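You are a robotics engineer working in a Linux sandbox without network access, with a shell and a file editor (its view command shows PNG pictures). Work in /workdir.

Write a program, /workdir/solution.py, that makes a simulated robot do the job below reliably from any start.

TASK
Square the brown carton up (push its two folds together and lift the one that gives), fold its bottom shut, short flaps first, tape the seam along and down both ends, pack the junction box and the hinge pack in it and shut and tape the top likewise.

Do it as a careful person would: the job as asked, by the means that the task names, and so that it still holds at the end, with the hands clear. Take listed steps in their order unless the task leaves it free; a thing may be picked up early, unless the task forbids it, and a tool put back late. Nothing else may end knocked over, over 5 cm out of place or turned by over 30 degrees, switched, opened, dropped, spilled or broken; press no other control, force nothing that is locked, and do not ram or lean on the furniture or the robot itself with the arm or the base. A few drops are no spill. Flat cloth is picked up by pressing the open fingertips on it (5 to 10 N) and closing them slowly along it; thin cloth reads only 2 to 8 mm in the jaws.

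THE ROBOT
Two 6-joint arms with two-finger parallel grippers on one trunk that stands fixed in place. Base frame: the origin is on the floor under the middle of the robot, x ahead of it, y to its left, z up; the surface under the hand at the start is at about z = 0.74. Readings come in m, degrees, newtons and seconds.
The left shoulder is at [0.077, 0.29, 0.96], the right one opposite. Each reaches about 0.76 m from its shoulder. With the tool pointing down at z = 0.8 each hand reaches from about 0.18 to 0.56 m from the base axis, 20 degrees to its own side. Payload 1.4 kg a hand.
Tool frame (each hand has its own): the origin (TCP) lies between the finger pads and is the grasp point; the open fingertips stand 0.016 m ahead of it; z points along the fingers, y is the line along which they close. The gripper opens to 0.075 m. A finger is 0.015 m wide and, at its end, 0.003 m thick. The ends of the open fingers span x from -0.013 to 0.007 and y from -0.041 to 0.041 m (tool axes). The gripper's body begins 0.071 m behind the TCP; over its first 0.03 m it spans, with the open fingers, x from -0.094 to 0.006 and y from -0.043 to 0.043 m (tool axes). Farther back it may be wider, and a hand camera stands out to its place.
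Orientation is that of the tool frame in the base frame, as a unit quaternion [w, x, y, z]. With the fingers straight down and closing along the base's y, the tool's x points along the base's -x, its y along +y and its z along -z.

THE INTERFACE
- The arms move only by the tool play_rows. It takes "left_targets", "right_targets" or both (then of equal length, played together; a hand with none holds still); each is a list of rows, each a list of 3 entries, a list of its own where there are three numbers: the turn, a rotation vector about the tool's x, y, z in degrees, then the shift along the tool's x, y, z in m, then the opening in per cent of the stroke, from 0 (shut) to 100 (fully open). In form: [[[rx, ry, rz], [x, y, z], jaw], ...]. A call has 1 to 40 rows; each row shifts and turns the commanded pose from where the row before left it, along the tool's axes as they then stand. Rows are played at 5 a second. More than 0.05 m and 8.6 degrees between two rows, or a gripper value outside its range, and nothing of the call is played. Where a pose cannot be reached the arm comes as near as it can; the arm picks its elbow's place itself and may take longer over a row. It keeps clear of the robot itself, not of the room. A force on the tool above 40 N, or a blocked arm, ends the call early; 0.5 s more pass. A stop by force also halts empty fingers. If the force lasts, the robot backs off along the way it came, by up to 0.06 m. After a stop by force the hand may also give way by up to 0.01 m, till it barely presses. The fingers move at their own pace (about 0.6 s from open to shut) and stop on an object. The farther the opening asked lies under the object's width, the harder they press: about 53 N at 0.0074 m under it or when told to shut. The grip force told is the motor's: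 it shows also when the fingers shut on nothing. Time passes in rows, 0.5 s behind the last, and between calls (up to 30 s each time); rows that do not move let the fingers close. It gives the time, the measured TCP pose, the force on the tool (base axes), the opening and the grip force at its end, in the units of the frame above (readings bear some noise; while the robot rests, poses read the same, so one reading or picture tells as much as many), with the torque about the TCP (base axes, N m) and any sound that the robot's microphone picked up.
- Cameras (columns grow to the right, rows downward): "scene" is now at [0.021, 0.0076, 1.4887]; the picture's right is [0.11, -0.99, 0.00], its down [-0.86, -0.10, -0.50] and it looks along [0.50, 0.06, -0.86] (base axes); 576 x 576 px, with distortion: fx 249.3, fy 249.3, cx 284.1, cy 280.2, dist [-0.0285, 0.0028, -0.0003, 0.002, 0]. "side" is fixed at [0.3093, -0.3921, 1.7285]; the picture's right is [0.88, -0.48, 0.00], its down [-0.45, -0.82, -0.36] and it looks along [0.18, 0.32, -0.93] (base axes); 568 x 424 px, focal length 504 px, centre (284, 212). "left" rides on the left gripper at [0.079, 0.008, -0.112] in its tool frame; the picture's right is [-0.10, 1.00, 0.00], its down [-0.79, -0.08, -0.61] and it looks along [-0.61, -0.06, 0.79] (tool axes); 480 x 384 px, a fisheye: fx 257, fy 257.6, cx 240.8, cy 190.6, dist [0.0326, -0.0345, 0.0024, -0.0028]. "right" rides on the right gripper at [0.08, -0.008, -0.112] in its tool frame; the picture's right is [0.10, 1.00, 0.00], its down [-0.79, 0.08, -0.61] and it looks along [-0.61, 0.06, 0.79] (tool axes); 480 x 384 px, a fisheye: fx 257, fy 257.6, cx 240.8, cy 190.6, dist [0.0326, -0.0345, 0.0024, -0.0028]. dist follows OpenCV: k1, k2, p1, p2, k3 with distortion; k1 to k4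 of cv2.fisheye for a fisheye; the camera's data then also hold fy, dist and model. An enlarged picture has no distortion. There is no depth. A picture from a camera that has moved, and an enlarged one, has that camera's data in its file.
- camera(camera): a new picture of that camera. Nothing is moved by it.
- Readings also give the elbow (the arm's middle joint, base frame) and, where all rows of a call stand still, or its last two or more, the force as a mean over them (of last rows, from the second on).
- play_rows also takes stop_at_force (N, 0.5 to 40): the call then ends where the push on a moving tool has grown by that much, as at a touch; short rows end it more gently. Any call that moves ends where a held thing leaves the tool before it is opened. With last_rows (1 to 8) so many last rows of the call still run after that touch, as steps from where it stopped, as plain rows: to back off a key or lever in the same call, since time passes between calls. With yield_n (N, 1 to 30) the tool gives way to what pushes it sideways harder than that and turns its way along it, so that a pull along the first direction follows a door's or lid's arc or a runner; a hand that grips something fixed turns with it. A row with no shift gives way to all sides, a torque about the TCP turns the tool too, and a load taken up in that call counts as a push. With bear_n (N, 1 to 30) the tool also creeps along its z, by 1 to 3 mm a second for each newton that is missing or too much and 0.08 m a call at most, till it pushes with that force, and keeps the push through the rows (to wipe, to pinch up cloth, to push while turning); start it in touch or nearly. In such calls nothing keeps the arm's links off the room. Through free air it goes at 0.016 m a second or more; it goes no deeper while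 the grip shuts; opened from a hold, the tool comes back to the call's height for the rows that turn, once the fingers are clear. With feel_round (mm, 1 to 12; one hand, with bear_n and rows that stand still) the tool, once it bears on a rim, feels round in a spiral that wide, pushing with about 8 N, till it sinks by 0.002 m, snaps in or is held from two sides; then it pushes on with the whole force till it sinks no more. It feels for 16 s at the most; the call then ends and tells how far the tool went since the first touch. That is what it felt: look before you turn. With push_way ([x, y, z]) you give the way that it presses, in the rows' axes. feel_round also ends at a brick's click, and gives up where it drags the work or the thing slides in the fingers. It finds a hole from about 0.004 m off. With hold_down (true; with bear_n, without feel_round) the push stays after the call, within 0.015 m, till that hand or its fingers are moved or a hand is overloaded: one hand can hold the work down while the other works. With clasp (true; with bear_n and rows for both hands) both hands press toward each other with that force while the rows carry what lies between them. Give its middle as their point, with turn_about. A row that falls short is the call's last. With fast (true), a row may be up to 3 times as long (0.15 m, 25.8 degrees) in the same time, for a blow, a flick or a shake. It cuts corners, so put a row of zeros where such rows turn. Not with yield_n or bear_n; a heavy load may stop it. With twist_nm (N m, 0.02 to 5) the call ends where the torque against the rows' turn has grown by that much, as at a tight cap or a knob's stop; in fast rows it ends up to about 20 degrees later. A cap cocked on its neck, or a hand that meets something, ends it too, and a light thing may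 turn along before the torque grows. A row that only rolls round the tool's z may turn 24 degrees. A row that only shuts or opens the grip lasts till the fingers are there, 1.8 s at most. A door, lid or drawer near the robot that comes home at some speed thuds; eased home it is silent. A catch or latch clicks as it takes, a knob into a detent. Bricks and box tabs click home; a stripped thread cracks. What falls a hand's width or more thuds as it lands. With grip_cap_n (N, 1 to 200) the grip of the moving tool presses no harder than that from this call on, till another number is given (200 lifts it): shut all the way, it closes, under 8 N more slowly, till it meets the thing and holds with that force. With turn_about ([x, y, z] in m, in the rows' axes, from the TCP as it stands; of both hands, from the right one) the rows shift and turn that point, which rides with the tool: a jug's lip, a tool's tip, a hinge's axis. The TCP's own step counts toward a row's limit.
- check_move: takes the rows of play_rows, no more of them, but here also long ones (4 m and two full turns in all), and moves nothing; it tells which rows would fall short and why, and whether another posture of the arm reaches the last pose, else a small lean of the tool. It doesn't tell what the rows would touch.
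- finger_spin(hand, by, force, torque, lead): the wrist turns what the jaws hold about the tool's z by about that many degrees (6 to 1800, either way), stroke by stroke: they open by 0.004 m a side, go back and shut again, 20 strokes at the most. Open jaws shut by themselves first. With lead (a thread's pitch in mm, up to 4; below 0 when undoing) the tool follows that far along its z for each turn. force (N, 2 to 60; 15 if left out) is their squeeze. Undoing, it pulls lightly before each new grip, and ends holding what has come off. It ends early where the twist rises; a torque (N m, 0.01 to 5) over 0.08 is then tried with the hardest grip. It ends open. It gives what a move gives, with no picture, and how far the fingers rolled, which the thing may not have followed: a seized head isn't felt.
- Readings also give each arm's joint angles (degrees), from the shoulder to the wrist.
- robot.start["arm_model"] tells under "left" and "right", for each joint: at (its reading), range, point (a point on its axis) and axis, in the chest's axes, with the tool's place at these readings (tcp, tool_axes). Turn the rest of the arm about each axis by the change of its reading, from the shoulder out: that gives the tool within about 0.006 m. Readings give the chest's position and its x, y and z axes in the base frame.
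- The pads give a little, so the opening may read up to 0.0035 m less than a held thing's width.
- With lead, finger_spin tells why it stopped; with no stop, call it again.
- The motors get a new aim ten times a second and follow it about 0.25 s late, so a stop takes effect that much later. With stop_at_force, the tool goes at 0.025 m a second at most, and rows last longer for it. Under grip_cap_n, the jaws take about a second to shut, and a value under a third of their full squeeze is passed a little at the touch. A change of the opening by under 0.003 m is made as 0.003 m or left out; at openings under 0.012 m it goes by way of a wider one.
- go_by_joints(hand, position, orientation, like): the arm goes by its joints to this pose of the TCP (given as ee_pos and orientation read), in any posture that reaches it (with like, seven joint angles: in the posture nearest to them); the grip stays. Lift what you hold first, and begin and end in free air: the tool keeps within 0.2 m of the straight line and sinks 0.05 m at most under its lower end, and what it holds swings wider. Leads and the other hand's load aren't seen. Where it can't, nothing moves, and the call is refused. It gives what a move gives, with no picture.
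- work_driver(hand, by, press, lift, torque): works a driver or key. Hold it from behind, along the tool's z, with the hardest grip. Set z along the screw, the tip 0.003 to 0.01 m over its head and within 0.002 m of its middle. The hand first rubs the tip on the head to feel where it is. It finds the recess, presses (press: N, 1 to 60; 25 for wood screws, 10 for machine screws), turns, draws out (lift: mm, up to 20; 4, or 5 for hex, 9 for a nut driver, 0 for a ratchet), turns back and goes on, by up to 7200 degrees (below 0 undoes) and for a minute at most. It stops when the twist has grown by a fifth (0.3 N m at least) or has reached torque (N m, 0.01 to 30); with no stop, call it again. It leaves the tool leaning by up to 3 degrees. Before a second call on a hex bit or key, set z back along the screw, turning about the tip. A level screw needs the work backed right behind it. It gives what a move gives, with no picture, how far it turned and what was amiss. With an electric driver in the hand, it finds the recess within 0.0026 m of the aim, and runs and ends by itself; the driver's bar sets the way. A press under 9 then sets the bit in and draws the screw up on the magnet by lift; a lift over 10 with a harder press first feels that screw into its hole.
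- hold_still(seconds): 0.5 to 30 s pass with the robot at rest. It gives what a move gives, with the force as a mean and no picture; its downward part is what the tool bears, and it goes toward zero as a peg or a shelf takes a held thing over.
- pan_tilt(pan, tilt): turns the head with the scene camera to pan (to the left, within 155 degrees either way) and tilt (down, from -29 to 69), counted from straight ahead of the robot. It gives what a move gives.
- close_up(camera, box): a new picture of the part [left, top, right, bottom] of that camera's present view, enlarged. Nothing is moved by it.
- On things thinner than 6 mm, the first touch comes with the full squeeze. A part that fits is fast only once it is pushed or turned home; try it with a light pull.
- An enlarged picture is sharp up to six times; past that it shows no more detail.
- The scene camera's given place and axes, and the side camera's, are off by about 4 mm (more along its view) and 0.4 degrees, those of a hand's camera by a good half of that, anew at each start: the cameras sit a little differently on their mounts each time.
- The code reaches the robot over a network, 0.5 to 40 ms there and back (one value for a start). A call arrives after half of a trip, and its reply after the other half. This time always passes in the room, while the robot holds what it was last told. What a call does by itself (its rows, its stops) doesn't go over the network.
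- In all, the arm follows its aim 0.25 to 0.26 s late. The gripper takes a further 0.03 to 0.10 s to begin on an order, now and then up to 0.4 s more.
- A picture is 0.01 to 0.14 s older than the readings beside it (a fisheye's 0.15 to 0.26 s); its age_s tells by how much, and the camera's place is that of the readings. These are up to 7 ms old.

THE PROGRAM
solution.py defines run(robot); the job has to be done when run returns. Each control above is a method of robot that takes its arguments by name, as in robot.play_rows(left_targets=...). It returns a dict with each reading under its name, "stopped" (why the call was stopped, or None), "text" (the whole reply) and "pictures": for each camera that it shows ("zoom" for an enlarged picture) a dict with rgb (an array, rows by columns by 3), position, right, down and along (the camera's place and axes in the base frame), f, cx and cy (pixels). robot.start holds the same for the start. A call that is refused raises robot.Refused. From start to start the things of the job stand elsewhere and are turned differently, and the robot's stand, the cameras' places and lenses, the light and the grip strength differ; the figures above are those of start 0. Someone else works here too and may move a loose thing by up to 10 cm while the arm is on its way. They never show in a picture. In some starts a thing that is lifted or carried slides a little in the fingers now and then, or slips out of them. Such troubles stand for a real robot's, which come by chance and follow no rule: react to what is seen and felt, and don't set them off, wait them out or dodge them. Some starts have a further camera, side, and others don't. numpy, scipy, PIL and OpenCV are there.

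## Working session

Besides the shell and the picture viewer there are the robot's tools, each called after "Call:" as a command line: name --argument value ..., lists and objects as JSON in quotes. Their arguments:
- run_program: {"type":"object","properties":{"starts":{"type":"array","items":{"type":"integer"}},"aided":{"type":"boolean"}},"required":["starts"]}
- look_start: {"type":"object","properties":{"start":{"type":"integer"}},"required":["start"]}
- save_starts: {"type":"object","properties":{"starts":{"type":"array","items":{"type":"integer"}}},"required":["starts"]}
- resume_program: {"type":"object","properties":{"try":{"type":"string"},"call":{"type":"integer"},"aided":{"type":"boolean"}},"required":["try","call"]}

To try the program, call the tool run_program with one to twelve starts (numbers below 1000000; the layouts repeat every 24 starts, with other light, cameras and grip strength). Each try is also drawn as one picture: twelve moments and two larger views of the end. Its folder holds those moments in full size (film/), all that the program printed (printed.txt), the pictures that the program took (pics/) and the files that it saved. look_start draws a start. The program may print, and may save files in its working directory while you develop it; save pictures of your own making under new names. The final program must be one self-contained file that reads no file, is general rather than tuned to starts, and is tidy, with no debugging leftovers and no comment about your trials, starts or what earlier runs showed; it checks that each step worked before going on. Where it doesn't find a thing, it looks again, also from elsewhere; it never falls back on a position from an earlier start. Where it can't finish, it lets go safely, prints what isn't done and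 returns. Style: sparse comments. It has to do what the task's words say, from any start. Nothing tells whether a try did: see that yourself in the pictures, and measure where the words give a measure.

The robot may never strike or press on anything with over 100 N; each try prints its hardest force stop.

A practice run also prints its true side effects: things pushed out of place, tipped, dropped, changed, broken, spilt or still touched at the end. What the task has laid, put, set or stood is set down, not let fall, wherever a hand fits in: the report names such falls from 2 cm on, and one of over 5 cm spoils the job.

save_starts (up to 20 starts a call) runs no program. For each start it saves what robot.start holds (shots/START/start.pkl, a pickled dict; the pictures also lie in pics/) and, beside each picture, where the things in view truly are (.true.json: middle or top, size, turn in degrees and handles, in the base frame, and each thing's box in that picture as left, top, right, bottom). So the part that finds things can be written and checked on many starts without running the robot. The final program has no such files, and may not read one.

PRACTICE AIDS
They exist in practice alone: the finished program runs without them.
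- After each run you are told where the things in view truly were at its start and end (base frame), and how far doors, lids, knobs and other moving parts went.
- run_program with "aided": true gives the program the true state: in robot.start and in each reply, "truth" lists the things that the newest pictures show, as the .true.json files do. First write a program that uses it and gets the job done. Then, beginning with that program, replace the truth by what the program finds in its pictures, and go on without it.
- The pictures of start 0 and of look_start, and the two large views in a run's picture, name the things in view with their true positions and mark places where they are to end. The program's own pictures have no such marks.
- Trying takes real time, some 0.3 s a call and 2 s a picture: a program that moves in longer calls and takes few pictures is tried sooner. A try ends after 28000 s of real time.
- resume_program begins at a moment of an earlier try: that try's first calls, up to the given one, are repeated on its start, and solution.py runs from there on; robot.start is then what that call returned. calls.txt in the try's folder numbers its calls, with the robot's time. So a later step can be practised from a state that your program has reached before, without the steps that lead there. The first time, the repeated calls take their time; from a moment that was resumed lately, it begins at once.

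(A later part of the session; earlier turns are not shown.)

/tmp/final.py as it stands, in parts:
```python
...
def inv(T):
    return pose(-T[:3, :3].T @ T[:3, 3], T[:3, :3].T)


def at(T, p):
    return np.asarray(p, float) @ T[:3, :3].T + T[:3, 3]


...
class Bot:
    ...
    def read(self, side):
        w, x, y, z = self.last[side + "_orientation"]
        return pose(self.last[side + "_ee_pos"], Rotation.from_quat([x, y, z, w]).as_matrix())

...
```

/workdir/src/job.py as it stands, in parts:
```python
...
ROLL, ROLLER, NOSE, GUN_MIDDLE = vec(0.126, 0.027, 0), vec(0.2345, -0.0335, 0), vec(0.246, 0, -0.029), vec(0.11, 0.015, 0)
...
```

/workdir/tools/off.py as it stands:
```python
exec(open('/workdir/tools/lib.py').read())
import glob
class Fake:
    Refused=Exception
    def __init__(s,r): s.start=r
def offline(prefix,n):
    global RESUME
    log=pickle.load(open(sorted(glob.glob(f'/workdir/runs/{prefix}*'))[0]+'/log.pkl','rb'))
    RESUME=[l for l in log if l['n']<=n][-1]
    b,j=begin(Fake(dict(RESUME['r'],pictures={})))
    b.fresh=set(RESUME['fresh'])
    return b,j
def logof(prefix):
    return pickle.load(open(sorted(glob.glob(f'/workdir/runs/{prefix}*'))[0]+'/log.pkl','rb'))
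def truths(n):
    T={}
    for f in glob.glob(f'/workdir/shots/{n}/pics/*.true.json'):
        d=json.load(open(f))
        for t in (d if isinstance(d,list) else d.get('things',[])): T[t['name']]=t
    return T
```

Call:
run_program --starts '[1,3,6,10,13,14,17,21]' --aided true

```text
start 1: the program ran to its end; ended at 432 s after 232 calls; force stops 0; side effects: tape gun on the floor; picture: runs/134_start1/film.png
truly, at the start (base frame, m): brown carton middle [0.587, -0.179, 0.743], turned -9.0 degrees; junction box middle [0.5, 0.09, 0.762], turned 120.0 degrees; brown carton inside top [0.581, -0.218, 0.815], turned -9.0 degrees; hinge pack middle [0.625, 0.17, 0.758], turned -166.0 degrees; brown carton left bottom flap middle [0.545, -0.25, 0.749], turned to 0.0 degrees (shut 90.0, open 0.0); brown carton left wall middle [0.557, -0.174, 0.749], turned to 2.0 degrees (shut 90.0, open 0.0); brown carton front bottom flap middle [0.574, -0.259, 0.743], turned to 0.0 degrees (shut 90.0, open 0.0); brown carton left top flap middle [0.57, -0.098, 0.749], turned to 0.0 degrees (shut 90.0, open 0.0); brown carton front top flap middle [0.6, -0.099, 0.743], turned to 0.0 degrees (shut 90.0, open 0.0); brown carton back bottom flap middle [0.712, -0.282, 0.752], turned to 0.0 degrees (shut 90.0, open 0.0); brown carton back wall middle [0.725, -0.202, 0.752], turned to 178.0 degrees (shut 90.0, open 0.0); brown carton back top flap middle [0.738, -0.121, 0.752], turned to 0.0 degrees (shut 90.0, open 0.0)
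truly, at the end (base frame, m): brown carton middle [0.444, 0.026, 0.858], turned -108.0 degrees; junction box middle [0.518, 0.341, 0.762], turned -173.0 degrees; brown carton inside top [0.512, 0.003, 0.897], turned -108.0 degrees; hinge pack middle [0.59, 0.255, 0.758], turned 175.0 degrees; brown carton front bottom flap middle [0.471, 0.017, 0.925], turned to 52.7 degrees (shut 90.0, open 0.0); brown carton left bottom flap middle [0.531, 0.064, 0.901], turned to 88.6 degrees (shut 90.0, open 0.0); brown carton left wall middle [0.543, 0.097, 0.858], turned to 87.5 degrees (shut 90.0, open 0.0); brown carton right wall middle [0.479, -0.097, 0.858], turned to 87.5 degrees (shut 90.0, open 0.0); brown carton right bottom flap middle [0.492, -0.063, 0.9], turned to 90.1 degrees (shut 90.0, open 0.0); brown carton back bottom flap middle [0.551, -0.016, 0.925], turned to 53.2 degrees (shut 90.0, open 0.0); brown carton left top flap middle [0.544, 0.098, 0.78], turned to -1.2 degrees (shut 90.0, open 0.0); brown carton front top flap middle [0.445, 0.025, 0.777], turned to 1.3 degrees (shut 90.0, open 0.0); brown carton right top flap middle [0.479, -0.096, 0.78], turned to 1.1 degrees (shut 90.0, open 0.0); brown carton back wall middle [0.579, -0.025, 0.858], turned to 92.5 degrees (shut 90.0, open 0.0); brown carton back top flap middle [0.578, -0.025, 0.777], turned to 0.4 degrees (shut 90.0, open 0.0)
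truly, parts that move: brown carton left bottom flap turns from 90 (shut) to 0 (open) degrees: 0 at the start, 0 to 97.1 on the way, 88.6 at the end; brown carton left wall turns from 90 (shut) to 0 (open) degrees: 2 at the start, 2 to 135 on the way, 87.5 at the end; brown carton front bottom flap turns from 90 (shut) to 0 (open) degrees: 0 at the start, -0.7 to 90.3 on the way, 52.7 at the end; brown carton left top flap turns from 90 (shut) to 0 (open) degrees: 0 at the start, -2.8 to 0.4 on the way, -1.2 at the end; brown carton front top flap turns from 90 (shut) to 0 (open) degrees: 0 at the start, -0.5 to 3.7 on the way, 1.3 at the end; brown carton back bottom flap turns from 90 (shut) to 0 (open) degrees: 0 at the start, -37.8 to 90.3 on the way, 53.2 at the end; brown carton back wall turns from 90 (shut) to 0 (open) degrees: 178 at the start, 45 to 178 on the way, 92.5 at the end; brown carton back top flap turns from 90 (shut) to 0 (open) degrees: 0 at the start, -2.9 to 2.1 on the way, 0.4 at the end

start 3: the program ran to its end; ended at 749 s after 382 calls; force stops 0; side effects: none; picture: runs/134_start3/film.png
truly, at the start (base frame, m): brown carton middle [0.521, -0.123, 0.734], turned -80.0 degrees; junction box middle [0.492, 0.115, 0.754], turned 33.0 degrees; brown carton inside top [0.482, -0.13, 0.806], turned -80.0 degrees; hinge pack middle [0.594, 0.157, 0.75], turned -89.0 degrees; brown carton back bottom flap middle [0.466, -0.275, 0.743], turned to 0.0 degrees (shut 90.0, open 0.0); red tape gun middle [0.563, -0.5, 0.762], turned -12.0 degrees; brown carton back wall middle [0.546, -0.261, 0.743], turned to 178.0 degrees (shut 90.0, open 0.0)
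truly, at the end (base frame, m): brown carton middle [0.428, -0.026, 0.849], turned -103.0 degrees; junction box middle [0.518, 0.302, 0.754], turned 0.0 degrees; brown carton inside top [0.498, -0.042, 0.889], turned -103.0 degrees; hinge pack middle [0.579, 0.195, 0.75], turned -11.0 degrees; brown carton left bottom flap middle [0.512, 0.022, 0.893], turned to 87.0 degrees (shut 90.0, open 0.0); brown carton front bottom flap middle [0.455, -0.033, 0.917], turned to 51.5 degrees (shut 90.0, open 0.0); brown carton left wall middle [0.52, 0.057, 0.849], turned to 89.7 degrees (shut 90.0, open 0.0); brown carton back bottom flap middle [0.54, -0.052, 0.916], turned to 53.2 degrees (shut 90.0, open 0.0); brown carton left top flap middle [0.52, 0.057, 0.772], turned to -0.3 degrees (shut 90.0, open 0.0); brown carton front top flap middle [0.428, -0.027, 0.768], turned to 1.2 degrees (shut 90.0, open 0.0); brown carton right bottom flap middle [0.483, -0.107, 0.89], turned to 91.1 degrees (shut 90.0, open 0.0); brown carton back wall middle [0.568, -0.059, 0.849], turned to 90.3 degrees (shut 90.0, open 0.0); brown carton right wall middle [0.475, -0.142, 0.849], turned to 89.7 degrees (shut 90.0, open 0.0); brown carton back top flap middle [0.568, -0.059, 0.768], turned to 0.4 degrees (shut 90.0, open 0.0)
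truly, parts that move: brown carton back bottom flap turns from 90 (shut) to 0 (open) degrees: 0 at the start, -40.1 to 90.4 on the way, 53.2 at the end; brown carton back wall turns from 90 (shut) to 0 (open) degrees: 178 at the start, 45 to 178 on the way, 90.3 at the end; brown carton front bottom flap turns from 90 (shut) to 0 (open) degrees: 0 at the start, 0 to 90.3 on the way, 51.5 at the end; brown carton left bottom flap turns from 90 (shut) to 0 (open) degrees: 0 at the start, 0 to 96 on the way, 87 at the end; brown carton back top flap turns from 90 (shut) to 0 (open) degrees: 0 at the start, -1.4 to 2.6 on the way, 0.4 at the end; brown carton left wall turns from 90 (shut) to 0 (open) degrees: 2 at the start, 2 to 135 on the way, 89.7 at the end; brown carton front top flap turns from 90 (shut) to 0 (open) degrees: 0 at the start, -1.1 to 4 on the way, 1.2 at the end; brown carton left top flap turns from 90 (shut) to 0 (open) degrees: 0 at the start, -2.2 to 0 on the way, -0.3 at the end

start 6: the program ran to its end; ended at 841 s after 421 calls; force stops 0; side effects: none; picture: runs/134_start6/film.png
truly, at the start (base frame, m): brown carton middle [0.535, -0.228, 0.746], turned -124.0 degrees; junction box middle [0.564, -0.003, 0.765], turned -119.0 degrees; brown carton inside top [0.502, -0.206, 0.818], turned -124.0 degrees; hinge pack middle [0.673, -0.049, 0.761], turned -93.0 degrees; brown carton back bottom flap middle [0.389, -0.299, 0.755], turned to 0.0 degrees (shut 90.0, open 0.0); brown carton right bottom flap middle [0.376, -0.326, 0.749], turned to -0.0 degrees (shut 90.0, open 0.0); brown carton back wall middle [0.457, -0.344, 0.755], turned to 178.0 degrees (shut 90.0, open 0.0); brown carton front bottom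 flap middle [0.467, -0.183, 0.746], turned to 0.0 degrees (shut 90.0, open 0.0); brown carton left bottom flap middle [0.487, -0.16, 0.752], turned to 0.0 degrees (shut 90.0, open 0.0); brown carton left wall middle [0.551, -0.202, 0.752], turned to 2.0 degrees (shut 90.0, open 0.0); brown carton back top flap middle [0.525, -0.389, 0.755], turned to 0.0 degrees (shut 90.0, open 0.0); brown carton front top flap middle [0.602, -0.272, 0.746], turned to 0.0 degrees (shut 90.0, open 0.0); brown carton left top flap middle [0.616, -0.245, 0.752], turned to 0.0 degrees (shut 90.0, open 0.0)
truly, at the end (base frame, m): brown carton middle [0.429, -0.035, 0.861], turned -103.0 degrees; junction box middle [0.535, 0.268, 0.765], turned 176.0 degrees; brown carton inside top [0.499, -0.052, 0.9], turned -103.0 degrees; hinge pack middle [0.619, 0.165, 0.761], turned -14.0 degrees; brown carton left bottom flap middle [0.513, 0.012, 0.904], turned to 87.8 degrees (shut 90.0, open 0.0); brown carton left wall middle [0.522, 0.046, 0.861], turned to 88.8 degrees (shut 90.0, open 0.0); brown carton front bottom flap middle [0.456, -0.042, 0.928], turned to 52.2 degrees (shut 90.0, open 0.0); brown carton left top flap middle [0.522, 0.047, 0.783], turned to -0.8 degrees (shut 90.0, open 0.0); brown carton back bottom flap middle [0.54, -0.064, 0.928], turned to 53.2 degrees (shut 90.0, open 0.0); brown carton front top flap middle [0.429, -0.035, 0.78], turned to 0.8 degrees (shut 90.0, open 0.0); brown carton right bottom flap middle [0.484, -0.118, 0.902], turned to 90.9 degrees (shut 90.0, open 0.0); brown carton back wall middle [0.568, -0.071, 0.861], turned to 91.2 degrees (shut 90.0, open 0.0); brown carton right wall middle [0.476, -0.152, 0.861], turned to 88.8 degrees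 (shut 90.0, open 0.0); brown carton back top flap middle [0.568, -0.071, 0.78], turned to 0.7 degrees (shut 90.0, open 0.0)
truly, parts that move: brown carton back bottom flap turns from 90 (shut) to 0 (open) degrees: 0 at the start, -40.1 to 90.4 on the way, 53.2 at the end; brown carton right bottom flap turns from 90 (shut) to 0 (open) degrees: -0 at the start, -0.1 to 154.1 on the way, 90.9 at the end; brown carton back wall turns from 90 (shut) to 0 (open) degrees: 178 at the start, 45 to 178 on the way, 91.2 at the end; brown carton front bottom flap turns from 90 (shut) to 0 (open) degrees: 0 at the start, -0.3 to 90.3 on the way, 52.2 at the end; brown carton left bottom flap turns from 90 (shut) to 0 (open) degrees: 0 at the start, -0.1 to 98.2 on the way, 87.8 at the end; brown carton left wall turns from 90 (shut) to 0 (open) degrees: 2 at the start, 2 to 135 on the way, 88.8 at the end; brown carton back top flap turns from 90 (shut) to 0 (open) degrees: 0 at the start, -1.6 to 2.4 on the way, 0.7 at the end; brown carton front top flap turns from 90 (shut) to 0 (open) degrees: 0 at the start, -1.5 to 3.3 on the way, 0.8 at the end

start 10: the program ran to its end; ended at 653 s after 357 calls; force stops 0; side effects: tape gun on the floor; picture: runs/134_start10/film.png
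truly, at the start (base frame, m): brown carton middle [0.485, -0.015, 0.75], turned -84.0 degrees; junction box middle [0.399, 0.188, 0.769], turned -84.0 degrees; brown carton inside top [0.446, -0.019, 0.822], turned -84.0 degrees; hinge pack middle [0.544, 0.283, 0.765], turned 23.0 degrees; brown carton right bottom flap middle [0.425, -0.192, 0.753], turned to -0.0 degrees (shut 90.0, open 0.0); red tape gun middle [0.555, -0.399, 0.777], turned 6.0 degrees; brown carton back bottom flap middle [0.418, -0.162, 0.759], turned to 0.0 degrees (shut 90.0, open 0.0); brown carton back wall middle [0.499, -0.154, 0.759], turned to 178.0 degrees (shut 90.0, open 0.0)
truly, at the end (base frame, m): brown carton middle [0.408, -0.021, 0.865], turned -107.0 degrees; junction box middle [0.494, 0.385, 0.769], turned 12.0 degrees; brown carton inside top [0.477, -0.041, 0.904], turned -107.0 degrees; hinge pack middle [0.544, 0.283, 0.765], turned 23.0 degrees; brown carton right wall middle [0.447, -0.14, 0.865], turned to 88.7 degrees (shut 90.0, open 0.0); brown carton left bottom flap middle [0.495, 0.021, 0.908], turned to 87.8 degrees (shut 90.0, open 0.0); brown carton right bottom flap middle [0.458, -0.106, 0.906], turned to 90.4 degrees (shut 90.0, open 0.0); brown carton front bottom flap middle [0.435, -0.029, 0.932], turned to 52.4 degrees (shut 90.0, open 0.0); brown carton left wall middle [0.506, 0.055, 0.865], turned to 88.7 degrees (shut 90.0, open 0.0); brown carton right top flap middle [0.447, -0.14, 0.787], turned to 1.4 degrees (shut 90.0, open 0.0); brown carton back bottom flap middle [0.517, -0.057, 0.932], turned to 53.2 degrees (shut 90.0, open 0.0); brown carton left top flap middle [0.506, 0.054, 0.787], turned to 1.1 degrees (shut 90.0, open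 0.0); brown carton front top flap middle [0.408, -0.021, 0.784], turned to 0.8 degrees (shut 90.0, open 0.0); brown carton back wall middle [0.545, -0.065, 0.865], turned to 91.3 degrees (shut 90.0, open 0.0); brown carton back top flap middle [0.544, -0.065, 0.784], turned to 0.6 degrees (shut 90.0, open 0.0)
truly, parts that move: brown carton right bottom flap turns from 90 (shut) to 0 (open) degrees: -0 at the start, -0.1 to 153.6 on the way, 90.4 at the end; brown carton back bottom flap turns from 90 (shut) to 0 (open) degrees: 0 at the start, -39.3 to 90.3 on the way, 53.2 at the end; brown carton back wall turns from 90 (shut) to 0 (open) degrees: 178 at the start, 45 to 178 on the way, 91.3 at the end; brown carton left wall turns from 90 (shut) to 0 (open) degrees: 2 at the start, 2 to 135 on the way, 88.7 at the end; brown carton left bottom flap turns from 90 (shut) to 0 (open) degrees: 0 at the start, 0 to 104.4 on the way, 87.8 at the end; brown carton left top flap turns from 90 (shut) to 0 (open) degrees: 0 at the start, -1.3 to 1.4 on the way, 1.1 at the end; brown carton front bottom flap turns from 90 (shut) to 0 (open) degrees: 0 at the start, -0.5 to 90.3 on the way, 52.4 at the end; brown carton front top flap turns from 90 (shut) to 0 (open) degrees: 0 at the start, -0.5 to 6.9 on the way, 0.8 at the end

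start 13: the program ran to its end; ended at 555 s after 300 calls; force stops 0; side effects: tape gun on the floor; picture: runs/134_start13/film.png
truly, at the start (base frame, m): brown carton middle [0.512, -0.172, 0.733], turned -68.0 degrees; junction box middle [0.407, 0.082, 0.752], turned -131.0 degrees; brown carton inside top [0.475, -0.187, 0.805], turned -68.0 degrees; hinge pack middle [0.587, 0.084, 0.748], turned -113.0 degrees; brown carton left bottom flap middle [0.429, -0.173, 0.739], turned to 0.0 degrees (shut 90.0, open 0.0); brown carton front bottom flap middle [0.437, -0.202, 0.733], turned to 0.0 degrees (shut 90.0, open 0.0); brown carton left wall middle [0.501, -0.144, 0.739], turned to 2.0 degrees (shut 90.0, open 0.0); brown carton back bottom flap middle [0.489, -0.332, 0.742], turned to 0.0 degrees (shut 90.0, open 0.0); brown carton left top flap middle [0.573, -0.115, 0.739], turned to 0.0 degrees (shut 90.0, open 0.0); brown carton back wall middle [0.564, -0.302, 0.742], turned to 178.0 degrees (shut 90.0, open 0.0); brown carton front top flap middle [0.588, -0.141, 0.733], turned to 0.0 degrees (shut 90.0, open 0.0)
truly, at the end (base frame, m): brown carton middle [0.389, -0.018, 0.848], turned -103.0 degrees; junction box middle [0.502, 0.306, 0.752], turned -180.0 degrees; brown carton inside top [0.459, -0.034, 0.887], turned -103.0 degrees; hinge pack middle [0.585, 0.184, 0.748], turned 168.0 degrees; brown carton left bottom flap middle [0.474, 0.029, 0.891], turned to 87.7 degrees (shut 90.0, open 0.0); brown carton right wall middle [0.435, -0.135, 0.848], turned to 88.8 degrees (shut 90.0, open 0.0); brown carton front bottom flap middle [0.417, -0.024, 0.915], turned to 52.4 degrees (shut 90.0, open 0.0);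 brown carton right bottom flap middle [0.444, -0.1, 0.889], turned to 90.8 degrees (shut 90.0, open 0.0); brown carton left wall middle [0.483, 0.064, 0.848], turned to 88.8 degrees (shut 90.0, open 0.0); brown carton back bottom flap middle [0.501, -0.047, 0.915], turned to 53.2 degrees (shut 90.0, open 0.0); brown carton right top flap middle [0.435, -0.134, 0.77], turned to 1.1 degrees (shut 90.0, open 0.0); brown carton left top flap middle [0.483, 0.064, 0.77], turned to -1.2 degrees (shut 90.0, open 0.0); brown carton front top flap middle [0.389, -0.018, 0.766], turned to 0.1 degrees (shut 90.0, open 0.0); brown carton back wall middle [0.528, -0.053, 0.848], turned to 91.2 degrees (shut 90.0, open 0.0); brown carton back top flap middle [0.528, -0.053, 0.766], turned to 1.1 degrees (shut 90.0, open 0.0)
truly, parts that move: brown carton left bottom flap turns from 90 (shut) to 0 (open) degrees: 0 at the start, 0 to 104.6 on the way, 87.7 at the end; brown carton front bottom flap turns from 90 (shut) to 0 (open) degrees: 0 at the start, -0.3 to 90.4 on the way, 52.4 at the end; brown carton left wall turns from 90 (shut) to 0 (open) degrees: 2 at the start, 2 to 135 on the way, 88.8 at the end; brown carton back bottom flap turns from 90 (shut) to 0 (open) degrees: 0 at the start, -43.1 to 90.3 on the way, 53.2 at the end; brown carton left top flap turns from 90 (shut) to 0 (open) degrees: 0 at the start, -3.1 to 0 on the way, -1.2 at the end; brown carton back wall turns from 90 (shut) to 0 (open) degrees: 178 at the start, 45 to 178 on the way, 91.2 at the end; brown carton front top flap turns from 90 (shut) to 0 (open) degrees: 0 at the start, -1.7 to 5.1 on the way, 0.1 at the end; brown carton back top flap turns from 90 (shut) to 0 (open) degrees: 0 at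 the start, -3.2 to 2.9 on the way, 1.1 at the end

start 14: the program ran to its end; ended at 753 s after 394 calls; force stops 0; side effects: none; picture: runs/134_start14/film.png
truly, at the start (base frame, m): brown carton middle [0.487, -0.181, 0.732], turned -112.0 degrees; junction box middle [0.371, 0.148, 0.751], turned -108.0 degrees; brown carton inside top [0.45, -0.166, 0.804], turned -112.0 degrees; hinge pack middle [0.494, 0.15, 0.747], turned 26.0 degrees; brown carton back bottom flap middle [0.358, -0.279, 0.741], turned to 0.0 degrees (shut 90.0, open 0.0); brown carton back wall middle [0.433, -0.311, 0.741], turned to 178.0 degrees (shut 90.0, open 0.0); brown carton front bottom flap middle [0.411, -0.15, 0.732], turned to 0.0 degrees (shut 90.0, open 0.0); brown carton left bottom flap middle [0.427, -0.124, 0.738], turned to 0.0 degrees (shut 90.0, open 0.0); brown carton left wall middle [0.498, -0.154, 0.738], turned to 2.0 degrees (shut 90.0, open 0.0); brown carton back top flap middle [0.508, -0.342, 0.741], turned to 0.0 degrees (shut 90.0, open 0.0); brown carton front top flap middle [0.562, -0.212, 0.732], turned to 0.0 degrees (shut 90.0, open 0.0); brown carton left top flap middle [0.57, -0.183, 0.738], turned to 0.0 degrees (shut 90.0, open 0.0); red tape gun middle [0.529, -0.509, 0.759], turned 20.0 degrees; leaflet middle [0.724, -0.052, 0.863], turned -80.0 degrees
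truly, at the end (base frame, m): brown carton middle [0.401, -0.002, 0.847], turned -106.0 degrees; junction box middle [0.508, 0.347, 0.751], turned 7.0 degrees; brown carton inside top [0.471, -0.021, 0.886], turned -106.0 degrees; hinge pack middle [0.512, 0.247, 0.747], turned -7.0 degrees
truly, parts that move: brown carton back bottom flap turns from 90 (shut) to 0 (open) degrees: 0 at the start, -26.6 to 90.3 on the way, 53.2 at the end; brown carton back wall turns from 90 (shut) to 0 (open) degrees: 178 at the start, 45 to 178 on the way, 91.2 at the end; brown carton front bottom flap turns from 90 (shut) to 0 (open) degrees: 0 at the start, -0.1 to 90.4 on the way, 52.4 at the end; brown carton left bottom flap turns from 90 (shut) to 0 (open) degrees: 0 at the start, 0 to 106.2 on the way, 87.8 at the end; brown carton left wall turns from 90 (shut) to 0 (open) degrees: 2 at the start, 2 to 135 on the way, 88.8 at the end; brown carton back top flap turns from 90 (shut) to 0 (open) degrees: 0 at the start, -2.9 to 1.9 on the way, 0.4 at the end; brown carton front top flap turns from 90 (shut) to 0 (open) degrees: 0 at the start, -0.8 to 3.4 on the way, 0.8 at the end; brown carton left top flap turns from 90 (shut) to 0 (open) degrees: 0 at the start, -2.8 to 0 on the way, -0 at the end

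start 17: the program ran to its end; ended at 679 s after 356 calls; force stops 0; side effects: tape gun on the floor; picture: runs/134_start17/film.png
truly, at the start (base frame, m): brown carton middle [0.496, -0.148, 0.747], turned -88.0 degrees; junction box middle [0.432, 0.146, 0.766], turned 65.0 degrees; brown carton inside top [0.456, -0.15, 0.818], turned -88.0 degrees; hinge pack middle [0.571, 0.169, 0.762], turned 31.0 degrees; brown carton front bottom flap middle [0.414, -0.151, 0.747], turned to 0.0 degrees (shut 90.0, open 0.0); brown carton left bottom flap middle [0.417, -0.121, 0.753], turned to 0.0 degrees (shut 90.0, open 0.0); brown carton back bottom flap middle [0.419, -0.291, 0.756], turned to 0.0 degrees (shut 90.0, open 0.0); brown carton left wall middle [0.495, -0.118, 0.753], turned to 2.0 degrees (shut 90.0, open 0.0); brown carton back wall middle [0.5, -0.288, 0.756], turned to 178.0 degrees (shut 90.0, open 0.0); brown carton left top flap middle [0.572, -0.116, 0.753], turned to 0.0 degrees (shut 90.0, open 0.0); brown carton front top flap middle [0.577, -0.146, 0.747], turned to 0.0 degrees (shut 90.0, open 0.0); brown carton back top flap middle [0.581, -0.286, 0.756], turned to 0.0 degrees (shut 90.0, open 0.0); red tape gun middle [0.497, -0.504, 0.774], turned 24.0 degrees; leaflet middle [0.714, -0.131, 0.878], turned -85.0 degrees
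truly, at the end (base frame, m): brown carton middle [0.381, -0.039, 0.861], turned -104.0 degrees; junction box middle [0.515, 0.274, 0.766], turned 177.0 degrees; brown carton inside top [0.45, -0.057, 0.901], turned -104.0 degrees; hinge pack middle [0.571, 0.169, 0.762], turned 31.0 degrees; brown carton right wall middle [0.425, -0.159, 0.861], turned to 87.4 degrees (shut 90.0, open 0.0); brown carton right bottom flap middle [0.435, -0.124, 0.904], turned to 89.2 degrees (shut 90.0, open 0.0); brown carton left bottom flap middle [0.464, 0.005, 0.904], turned to 88.6 degrees (shut 90.0, open 0.0); brown carton left wall middle [0.474, 0.039, 0.861], turned to 87.4 degrees (shut 90.0, open 0.0); brown carton front bottom flap middle [0.408, -0.046, 0.929], turned to 52.7 degrees (shut 90.0, open 0.0); brown carton back bottom flap middle [0.491, -0.073, 0.929], turned to 53.2 degrees (shut 90.0, open 0.0); brown carton right top flap middle [0.425, -0.158, 0.784], turned to 1.5 degrees (shut 90.0, open 0.0); brown carton left top flap middle [0.475, 0.04, 0.784], turned to -1.0 degrees (shut 90.0, open 0.0); brown carton back wall middle [0.518, -0.08, 0.861], turned to 92.6 degrees (shut 90.0, open 0.0); brown carton front top flap middle [0.381, -0.039, 0.78], turned to 0.7 degrees (shut 90.0, open 0.0); brown carton back top flap middle [0.518, -0.08, 0.78], turned to 0.5 degrees (shut 90.0, open 0.0); leaflet middle [0.714, -0.131, 0.878], turned -85.0 degrees
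truly, parts that move: brown carton front bottom flap turns from 90 (shut) to 0 (open) degrees: 0 at the start, -0.7 to 90.3 on the way, 52.7 at the end; brown carton left bottom flap turns from 90 (shut) to 0 (open) degrees: 0 at the start, 0 to 98.7 on the way, 88.6 at the end; brown carton back bottom flap turns from 90 (shut) to 0 (open) degrees: 0 at the start, -32.5 to 90.3 on the way, 53.2 at the end; brown carton left wall turns from 90 (shut) to 0 (open) degrees: 2 at the start, 2 to 135 on the way, 87.4 at the end; brown carton back wall turns from 90 (shut) to 0 (open) degrees: 178 at the start, 45 to 178 on the way, 92.6 at the end; brown carton left top flap turns from 90 (shut) to 0 (open) degrees: 0 at the start, -2.1 to 0 on the way, -1 at the end; brown carton front top flap turns from 90 (shut) to 0 (open) degrees: 0 at the start, -0.8 to 4.3 on the way, 0.7 at the end; brown carton back top flap turns from 90 (shut) to 0 (open) degrees: 0 at the start, -2.1 to 1.8 on the way, 0.5 at the end

start 21: the program ran to its end; ended at 1071 s after 547 calls; force stops 0; side effects: none; picture: runs/134_start21/film.png
truly, at the start (base frame, m): brown carton middle [0.417, -0.077, 0.742], turned -122.0 degrees; junction box middle [0.338, 0.137, 0.761], turned 1.0 degrees; brown carton inside top [0.383, -0.056, 0.814], turned -122.0 degrees; hinge pack middle [0.478, 0.152, 0.757], turned 95.0 degrees; brown carton back wall middle [0.342, -0.195, 0.751], turned to 178.0 degrees (shut 90.0, open 0.0); brown carton back bottom flap middle [0.273, -0.152, 0.751], turned to 0.0 degrees (shut 90.0, open 0.0); brown carton back top flap middle [0.411, -0.238, 0.751], turned to 0.0 degrees (shut 90.0, open 0.0); brown carton right bottom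 flap middle [0.261, -0.18, 0.745], turned to -0.0 degrees (shut 90.0, open 0.0); brown carton left wall middle [0.433, -0.051, 0.749], turned to 2.0 degrees (shut 90.0, open 0.0); brown carton front bottom flap middle [0.348, -0.034, 0.742], turned to 0.0 degrees (shut 90.0, open 0.0); brown carton front top flap middle [0.486, -0.12, 0.742], turned to 0.0 degrees (shut 90.0, open 0.0); brown carton left bottom flap middle [0.367, -0.01, 0.749], turned to 0.0 degrees (shut 90.0, open 0.0); brown carton left top flap middle [0.498, -0.092, 0.749], turned to 0.0 degrees (shut 90.0, open 0.0); leaflet middle [0.67, -0.097, 0.873], turned -93.0 degrees; red tape gun middle [0.444, -0.514, 0.769], turned -24.0 degrees
truly, at the end (base frame, m): brown carton middle [0.357, 0.007, 0.857], turned -103.0 degrees; junction box middle [0.498, 0.382, 0.761], turned 11.0 degrees; brown carton inside top [0.427, -0.009, 0.897], turned -103.0 degrees; hinge pack middle [0.501, 0.278, 0.757], turned 177.0 degrees; brown carton left bottom flap middle [0.44, 0.054, 0.9], turned to 88.4 degrees (shut 90.0, open 0.0); brown carton left wall middle [0.45, 0.088, 0.857], turned to 88.0 degrees (shut 90.0, open 0.0); brown carton front bottom flap middle [0.385, 0.001, 0.924], turned to 52.6 degrees (shut 90.0, open 0.0); brown carton back bottom flap middle [0.468, -0.023, 0.924], turned to 53.2 degrees (shut 90.0, open 0.0); brown carton left top flap middle [0.45, 0.089, 0.78], turned to -0.9 degrees (shut 90.0, open 0.0); brown carton right bottom flap middle [0.413, -0.076, 0.899], turned to 90.1 degrees (shut 90.0, open 0.0); brown carton back wall middle [0.496, -0.029, 0.857], turned to 92.0 degrees (shut 90.0, open 0.0); brown carton front top flap middle [0.358, 0.007, 0.776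], turned to 1.0 degrees (shut 90.0, open 0.0); brown carton right wall middle [0.404, -0.11, 0.857], turned to 88.0 degrees (shut 90.0, open 0.0); brown carton back top flap middle [0.496, -0.029, 0.776], turned to 0.4 degrees (shut 90.0, open 0.0); brown carton right top flap middle [0.404, -0.11, 0.78], turned to 1.2 degrees (shut 90.0, open 0.0); red tape gun middle [0.451, -0.533, 0.769], turned -24.0 degrees
truly, parts that move: brown carton back wall turns from 90 (shut) to 0 (open) degrees: 178 at the start, 45 to 178 on the way, 92 at the end; brown carton back bottom flap turns from 90 (shut) to 0 (open) degrees: 0 at the start, -42.8 to 90.3 on the way, 53.2 at the end; brown carton back top flap turns from 90 (shut) to 0 (open) degrees: 0 at the start, -2.1 to 1.9 on the way, 0.4 at the end; brown carton right bottom flap turns from 90 (shut) to 0 (open) degrees: -0 at the start, -0 to 152.8 on the way, 90.1 at the end; brown carton left wall turns from 90 (shut) to 0 (open) degrees: 2 at the start, 2 to 135 on the way, 88 at the end; brown carton front bottom flap turns from 90 (shut) to 0 (open) degrees: 0 at the start, -0.4 to 90.3 on the way, 52.6 at the end; brown carton front top flap turns from 90 (shut) to 0 (open) degrees: 0 at the start, -0.6 to 6.7 on the way, 1 at the end; brown carton left bottom flap turns from 90 (shut) to 0 (open) degrees: 0 at the start, 0 to 104.4 on the way, 88.4 at the end
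```

```bash
cd /workdir; for d in runs/134_*; do echo "== $d"; grep -o "DROP.*\|restore .*\|RESTORED.*\|HALT.*\|!! recover.*\|!! stopped.\{40\}\|^shift [-0-9.]*" $d/out.txt | grep -v "let go" | sed 's/  */ /g; s/\(0\.[0-9][0-9]\)[0-9]*/\1/g' | tr '\n' ';' | sed 's/DROP/\nDROP/g'; echo; done
```

```text
== runs/134_start1
!! stopped stopped in row 1 (left hand): the held ;!! recover stopped in row 1 (left hand): ;
DROP 0 0.24;HALT the tape gun is not to be seen;
== runs/134_start10

DROP 0 0.15;restore [ 0.40 -0.40 0.76] [86. 0. 0.];shift 2.34;restore [ 0.47 -0.42 0.76] [5. 0. 0.];RESTORED 0;
DROP 1 0.21;restore [ 0.29 -0.34 0.76] [50. 0. 0.];shift 2.42;restore [ 0.47 -0.42 0.76] [5. 0. 0.];RESTORED 1;
DROP 2 0.24;restore [ 0.34 -0.35 0.76] [53. -6. 82.];shift 2.03;restore [ 0.47 -0.43 0.76] [7. 0. 0.];RESTORED 2;
DROP 3 0.05;HALT the tape gun is not to be seen;
== runs/134_start13
!! stopped stopped in row 7 (right hand): the held;!! recover stopped in row 7 (right hand):;!! stopped stopped in row 11 (right hand): the hel;!! recover stopped in row 11 (right hand);restore [ 0.32 -0.38 0.75 ] [19. 0. 0.];shift 2.46;restore [ 0.44 -0.54 0.75 ] [-8. 0. 0.];RESTORED 0;
DROP 1 0.54;HALT the tape gun is not to be seen;
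== runs/134_start14

DROP 0 0.2;restore [ 0.37 -0.37 0.74] [71. -6. 90.];shift 2.01;restore [ 0.45 -0.54 0.75] [20. 0. 0.];RESTORED 0;
DROP 1 0.09;restore [ 0.35 -0.41 0.75] [62. 0. 0.];shift 2.42;restore [ 0.46 -0.55 0.75] [19. 0. 0.];RESTORED 1;
DROP 2 0.06;restore [ 0.37 -0.37 0.74] [71. -6. 90.];shift 2.01;restore [ 0.45 -0.54 0.75] [19. 0. 0.];RESTORED 2;
DROP 3 0.97;restore [ 0.44 -0.18 0.89] [-108. 49. -90.];shift 2.01;restore [ 0.44 -0.38 0.75] [-0. 0. 0.];shift 2.47;restore [ 0.45 -0.56 0.75] [20. 0. 0.];RESTORED 3;
== runs/134_start17

DROP 0 0.16;restore [ 0.33 -0.38 0.76] [70. -6. 90.];shift 2.02;restore [ 0.41 -0.55 0.77] [26. 0. 0.];RESTORED 0;
DROP 1 0.42;restore [ 0.36 -0.46 0.77] [92. 0. 0.];shift 2.34;restore [ 0.41 -0.55 0.77] [23. 0. 0.];RESTORED 1;
DROP 2 0.01;restore [ 0.33 -0.38 0.76] [75. -6. 90.];shift 2.01;restore [ 0.40 -0.54 0.77] [23. 0. 0.];RESTORED 2;
DROP 3 0.8;HALT the tape gun is not to be seen;
== runs/134_start21

DROP 0 0.0;restore [ 0.32 -0.37 0.75] [63. -6. 90.];shift 1.95;restore [ 0.30 -0.54 0.76] [-15. 0. 0.];shift 2.4;restore [ 0.36 -0.48 0.76] [-21. 0. 0.];RESTORED 0;
DROP 1 0.19;restore [ 0.27 -0.43 0.76] [71. 0. 0.];shift 2.21;restore [ 0.37 -0.48 0.76] [-21. 0. 0.];RESTORED 1;
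DROP 2 0.84;restore [ 0.41 -0.16 0.90] [-113. 49. -90.];shift 1.97;restore [ 0.50 -0.32 0.76] [-59. 0. 0.];shift 2.32;restore [ 0.36 -0.48 0.76] [-20. 0. 0.];RESTORED 2;
DROP 3 0.54;restore [ 0.27 -0.39 0.76] [ 77. -4. -180.];!! recover the gun has not swung round;restore [ 0.26 -0.38 0.75] [ 79. -5. -178.];!! recover the gun has not swung round;restore [ 0.25 -0.37 0.75] [ 81. -5. -178.];!! recover the gun has not swung round;restore [ 0.25 -0.37 0.76] [ 82. -4. -178.];!! recover the gun has not swung round;restore [ 0.24 -0.36 0.75] [ 84. -5. -178.];!! recover the gun has not swung round;restore [ 0.23 -0.35 0.76] [ 85. -5. -179.];!! stopped {'right': "row 3 (row 3: the arm would ;!! recover the gun has not swung round;restore [ 0.23 -0.34 0.76] [ 89. -2. 172.];!! stopped {'right': "row 4 (row 4: the arm would ;restore [ 0.36 -0.51 0.76] [-24. 0. 0.];RESTORED 3;
== runs/134_start3

DROP 0 0.11;restore [ 0.39 -0.37 0.75 ] [70. -6. 90.];shift 1.98;restore [ 0.48 -0.49 0.76] [-13. 0. 0.];RESTORED 0;
DROP 1 0.39;restore [ 0.38 -0.38 0.75] [70. -6. 90.];shift 1.98;restore [ 0.48 -0.49 0.76] [-12. 0. 0.];RESTORED 1;
DROP 2 0.23;restore [ 0.40 -0.37 0.75] [70. -6. 90.];shift 1.98;restore [ 0.48 -0.49 0.76] [-14. 0. 0.];RESTORED 2;
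DROP 3 0.46;restore [ 0.38 -0.42 0.75] [69. -6. 90.];shift 1.98;restore [ 0.48 -0.49 0.76] [-14. 0. 0.];RESTORED 3;
== runs/134_start6

DROP 0 0.13;restore [ 0.38 -0.38 0.75] [70. -6. 90.];shift 1.98;restore [ 0.37 -0.61 0.76] [-11. 0. 0.];RESTORED 0;
DROP 1 0.35;restore [ 0.49 -0.48 0.76] [128. -3. 176.];shift 2.11;restore [ 0.41 -0.44 0.75] [ 81. -5. -178.];restore [ 0.39 -0.63 0.76] [-13. 0. 0.];RESTORED 1;!! stopped stopped in row 6 (right hand): the held;!! recover stopped in row 6 (right hand):;restore [ 0.30 -0.45 0.75] [ 62. -4. 178.];restore [ 0.38 -0.63 0.76] [-13. 0. 0.];RESTORED 2;
DROP 3 0.21;restore [ 0.40 -0.38 0.75 ] [74. -6. 89.];shift 1.97;restore [ 0.37 -0.61 0.76] [-14. 0. 0.];RESTORED 3;
```

```bash
cd /workdir; python3 - <<'E'
exec(open('tools/data.py').read())
for d in sorted(glob.glob('runs/134_*')):
    run=d.split('/')[1]; log=logof(run); out=[]
    for a,l in zip(log,log[1:]):
        J=a['job']
        if J and J.get('H') is not None and a['jaw']['right']==0 and l['jaw']['right']==100:
            G=np.array(a['cmd']['right'])@J['H']; B=inv(J['bench'])
            nxt=[m for m in log if m['n']>l['n']+8][0]['truth']['red tape gun']
            out.append(f"{a['n']} edge {at(B@G,GUN_MIDDLE)[0]:.2f} butt {at(B@G,-X*0.06)[0]:.2f} h {at(G,GUN_MIDDLE)[2]-J['z']:.2f} -> {at(B,nxt['centre'])[0]:.2f} z{nxt['centre'][2]:.2f}")
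    print(run,' | '.join(out))
E
grep -n "swung\|astray\|^gun \| handle" runs/134_start21/out.txt | tail -28 | cut -c1-90 | tr '\n' ';'
```

```text
134_start1 204 edge -0.02 butt -0.10 h 0.19 -> -0.02 z0.94
134_start10 174 edge 0.07 butt 0.01 h 0.18 -> 0.05 z0.78 | 225 edge 0.06 butt 0.00 h 0.19 -> 0.00 z0.78 | 277 edge 0.07 butt 0.01 h 0.19 -> 0.05 z0.79 | 329 edge 0.08 butt 0.02 h 0.16 -> 0.07 z0.92
134_start13 272 edge 0.10 butt 0.07 h 0.24 -> 0.10 z0.99
134_start14 189 edge 0.11 butt 0.06 h 0.18 -> 0.10 z0.88 | 241 edge 0.11 butt 0.06 h 0.17 -> 0.07 z0.76 | 293 edge 0.11 butt 0.06 h 0.16 -> 0.10 z0.78 | 345 edge 0.13 butt 0.08 h 0.31 -> 0.13 z0.82
134_start17 174 edge 0.11 butt 0.07 h 0.18 -> 0.10 z0.79 | 226 edge 0.11 butt 0.08 h 0.22 -> 0.08 z0.77 | 277 edge 0.11 butt 0.08 h 0.15 -> 0.09 z0.79 | 328 edge 0.12 butt 0.08 h 0.28 -> 0.12 z1.05
134_start21 195 edge 0.14 butt 0.10 h 0.15 -> 0.14 z0.79 | 259 edge 0.15 butt 0.11 h 0.18 -> 0.07 z0.77 | 311 edge 0.16 butt 0.12 h 0.29 -> 0.18 z0.83 | 380 edge 0.16 butt 0.12 h 0.24 -> 0.09 z0.77
134_start3 195 edge 0.09 butt 0.04 h 0.17 -> 0.09 z0.78 | 246 edge 0.09 butt 0.05 h 0.21 -> 0.08 z0.78 | 298 edge 0.09 butt 0.06 h 0.19 -> 0.10 z0.78 | 350 edge 0.10 butt 0.06 h 0.23 -> 0.07 z0.78
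134_start6 213 edge 0.10 butt 0.09 h 0.17 -> 0.09 z0.79 | 264 edge 0.11 butt 0.10 h 0.21 -> 0.16 z0.77 | 389 edge 0.11 butt 0.11 h 0.19 -> 0.10 z0.79
252:gun 27.0;253:424 handle R413,109,-75 F0,0,1 o22;254:swung 0.01;256:!! recover the gun has not swung round;258:astray [-0.  0.];259:gun 26.0;260:445 handle R402,110,-83 F0,0,1 o22;261:swung 0.07;263:!! recover the gun has not swung round;265:astray [-2.  1.];266:gun 24.0;267:466 handle R403,111,-91 F0,0,1 o22;268:swung 0.11;270:!! recover the gun has not swung round;272:astray [-3.  0.];273:gun 24.0;274:487 handle R395,112,-99 F0,1,1 o22;275:swung 0.45;277:!! recover the gun has not swung round;279:astray [-4.  1.];280:gun 22.0;282:509 handle R393,78,-107 F0,0,0 o22;283:swung 0.03;285:!! recover the gun has not swung round;287:astray [-4. -3.];288:gun 25.0;290:531 handle R384,85,-110 F1,0,0 o22;291:swung 0.88;
```

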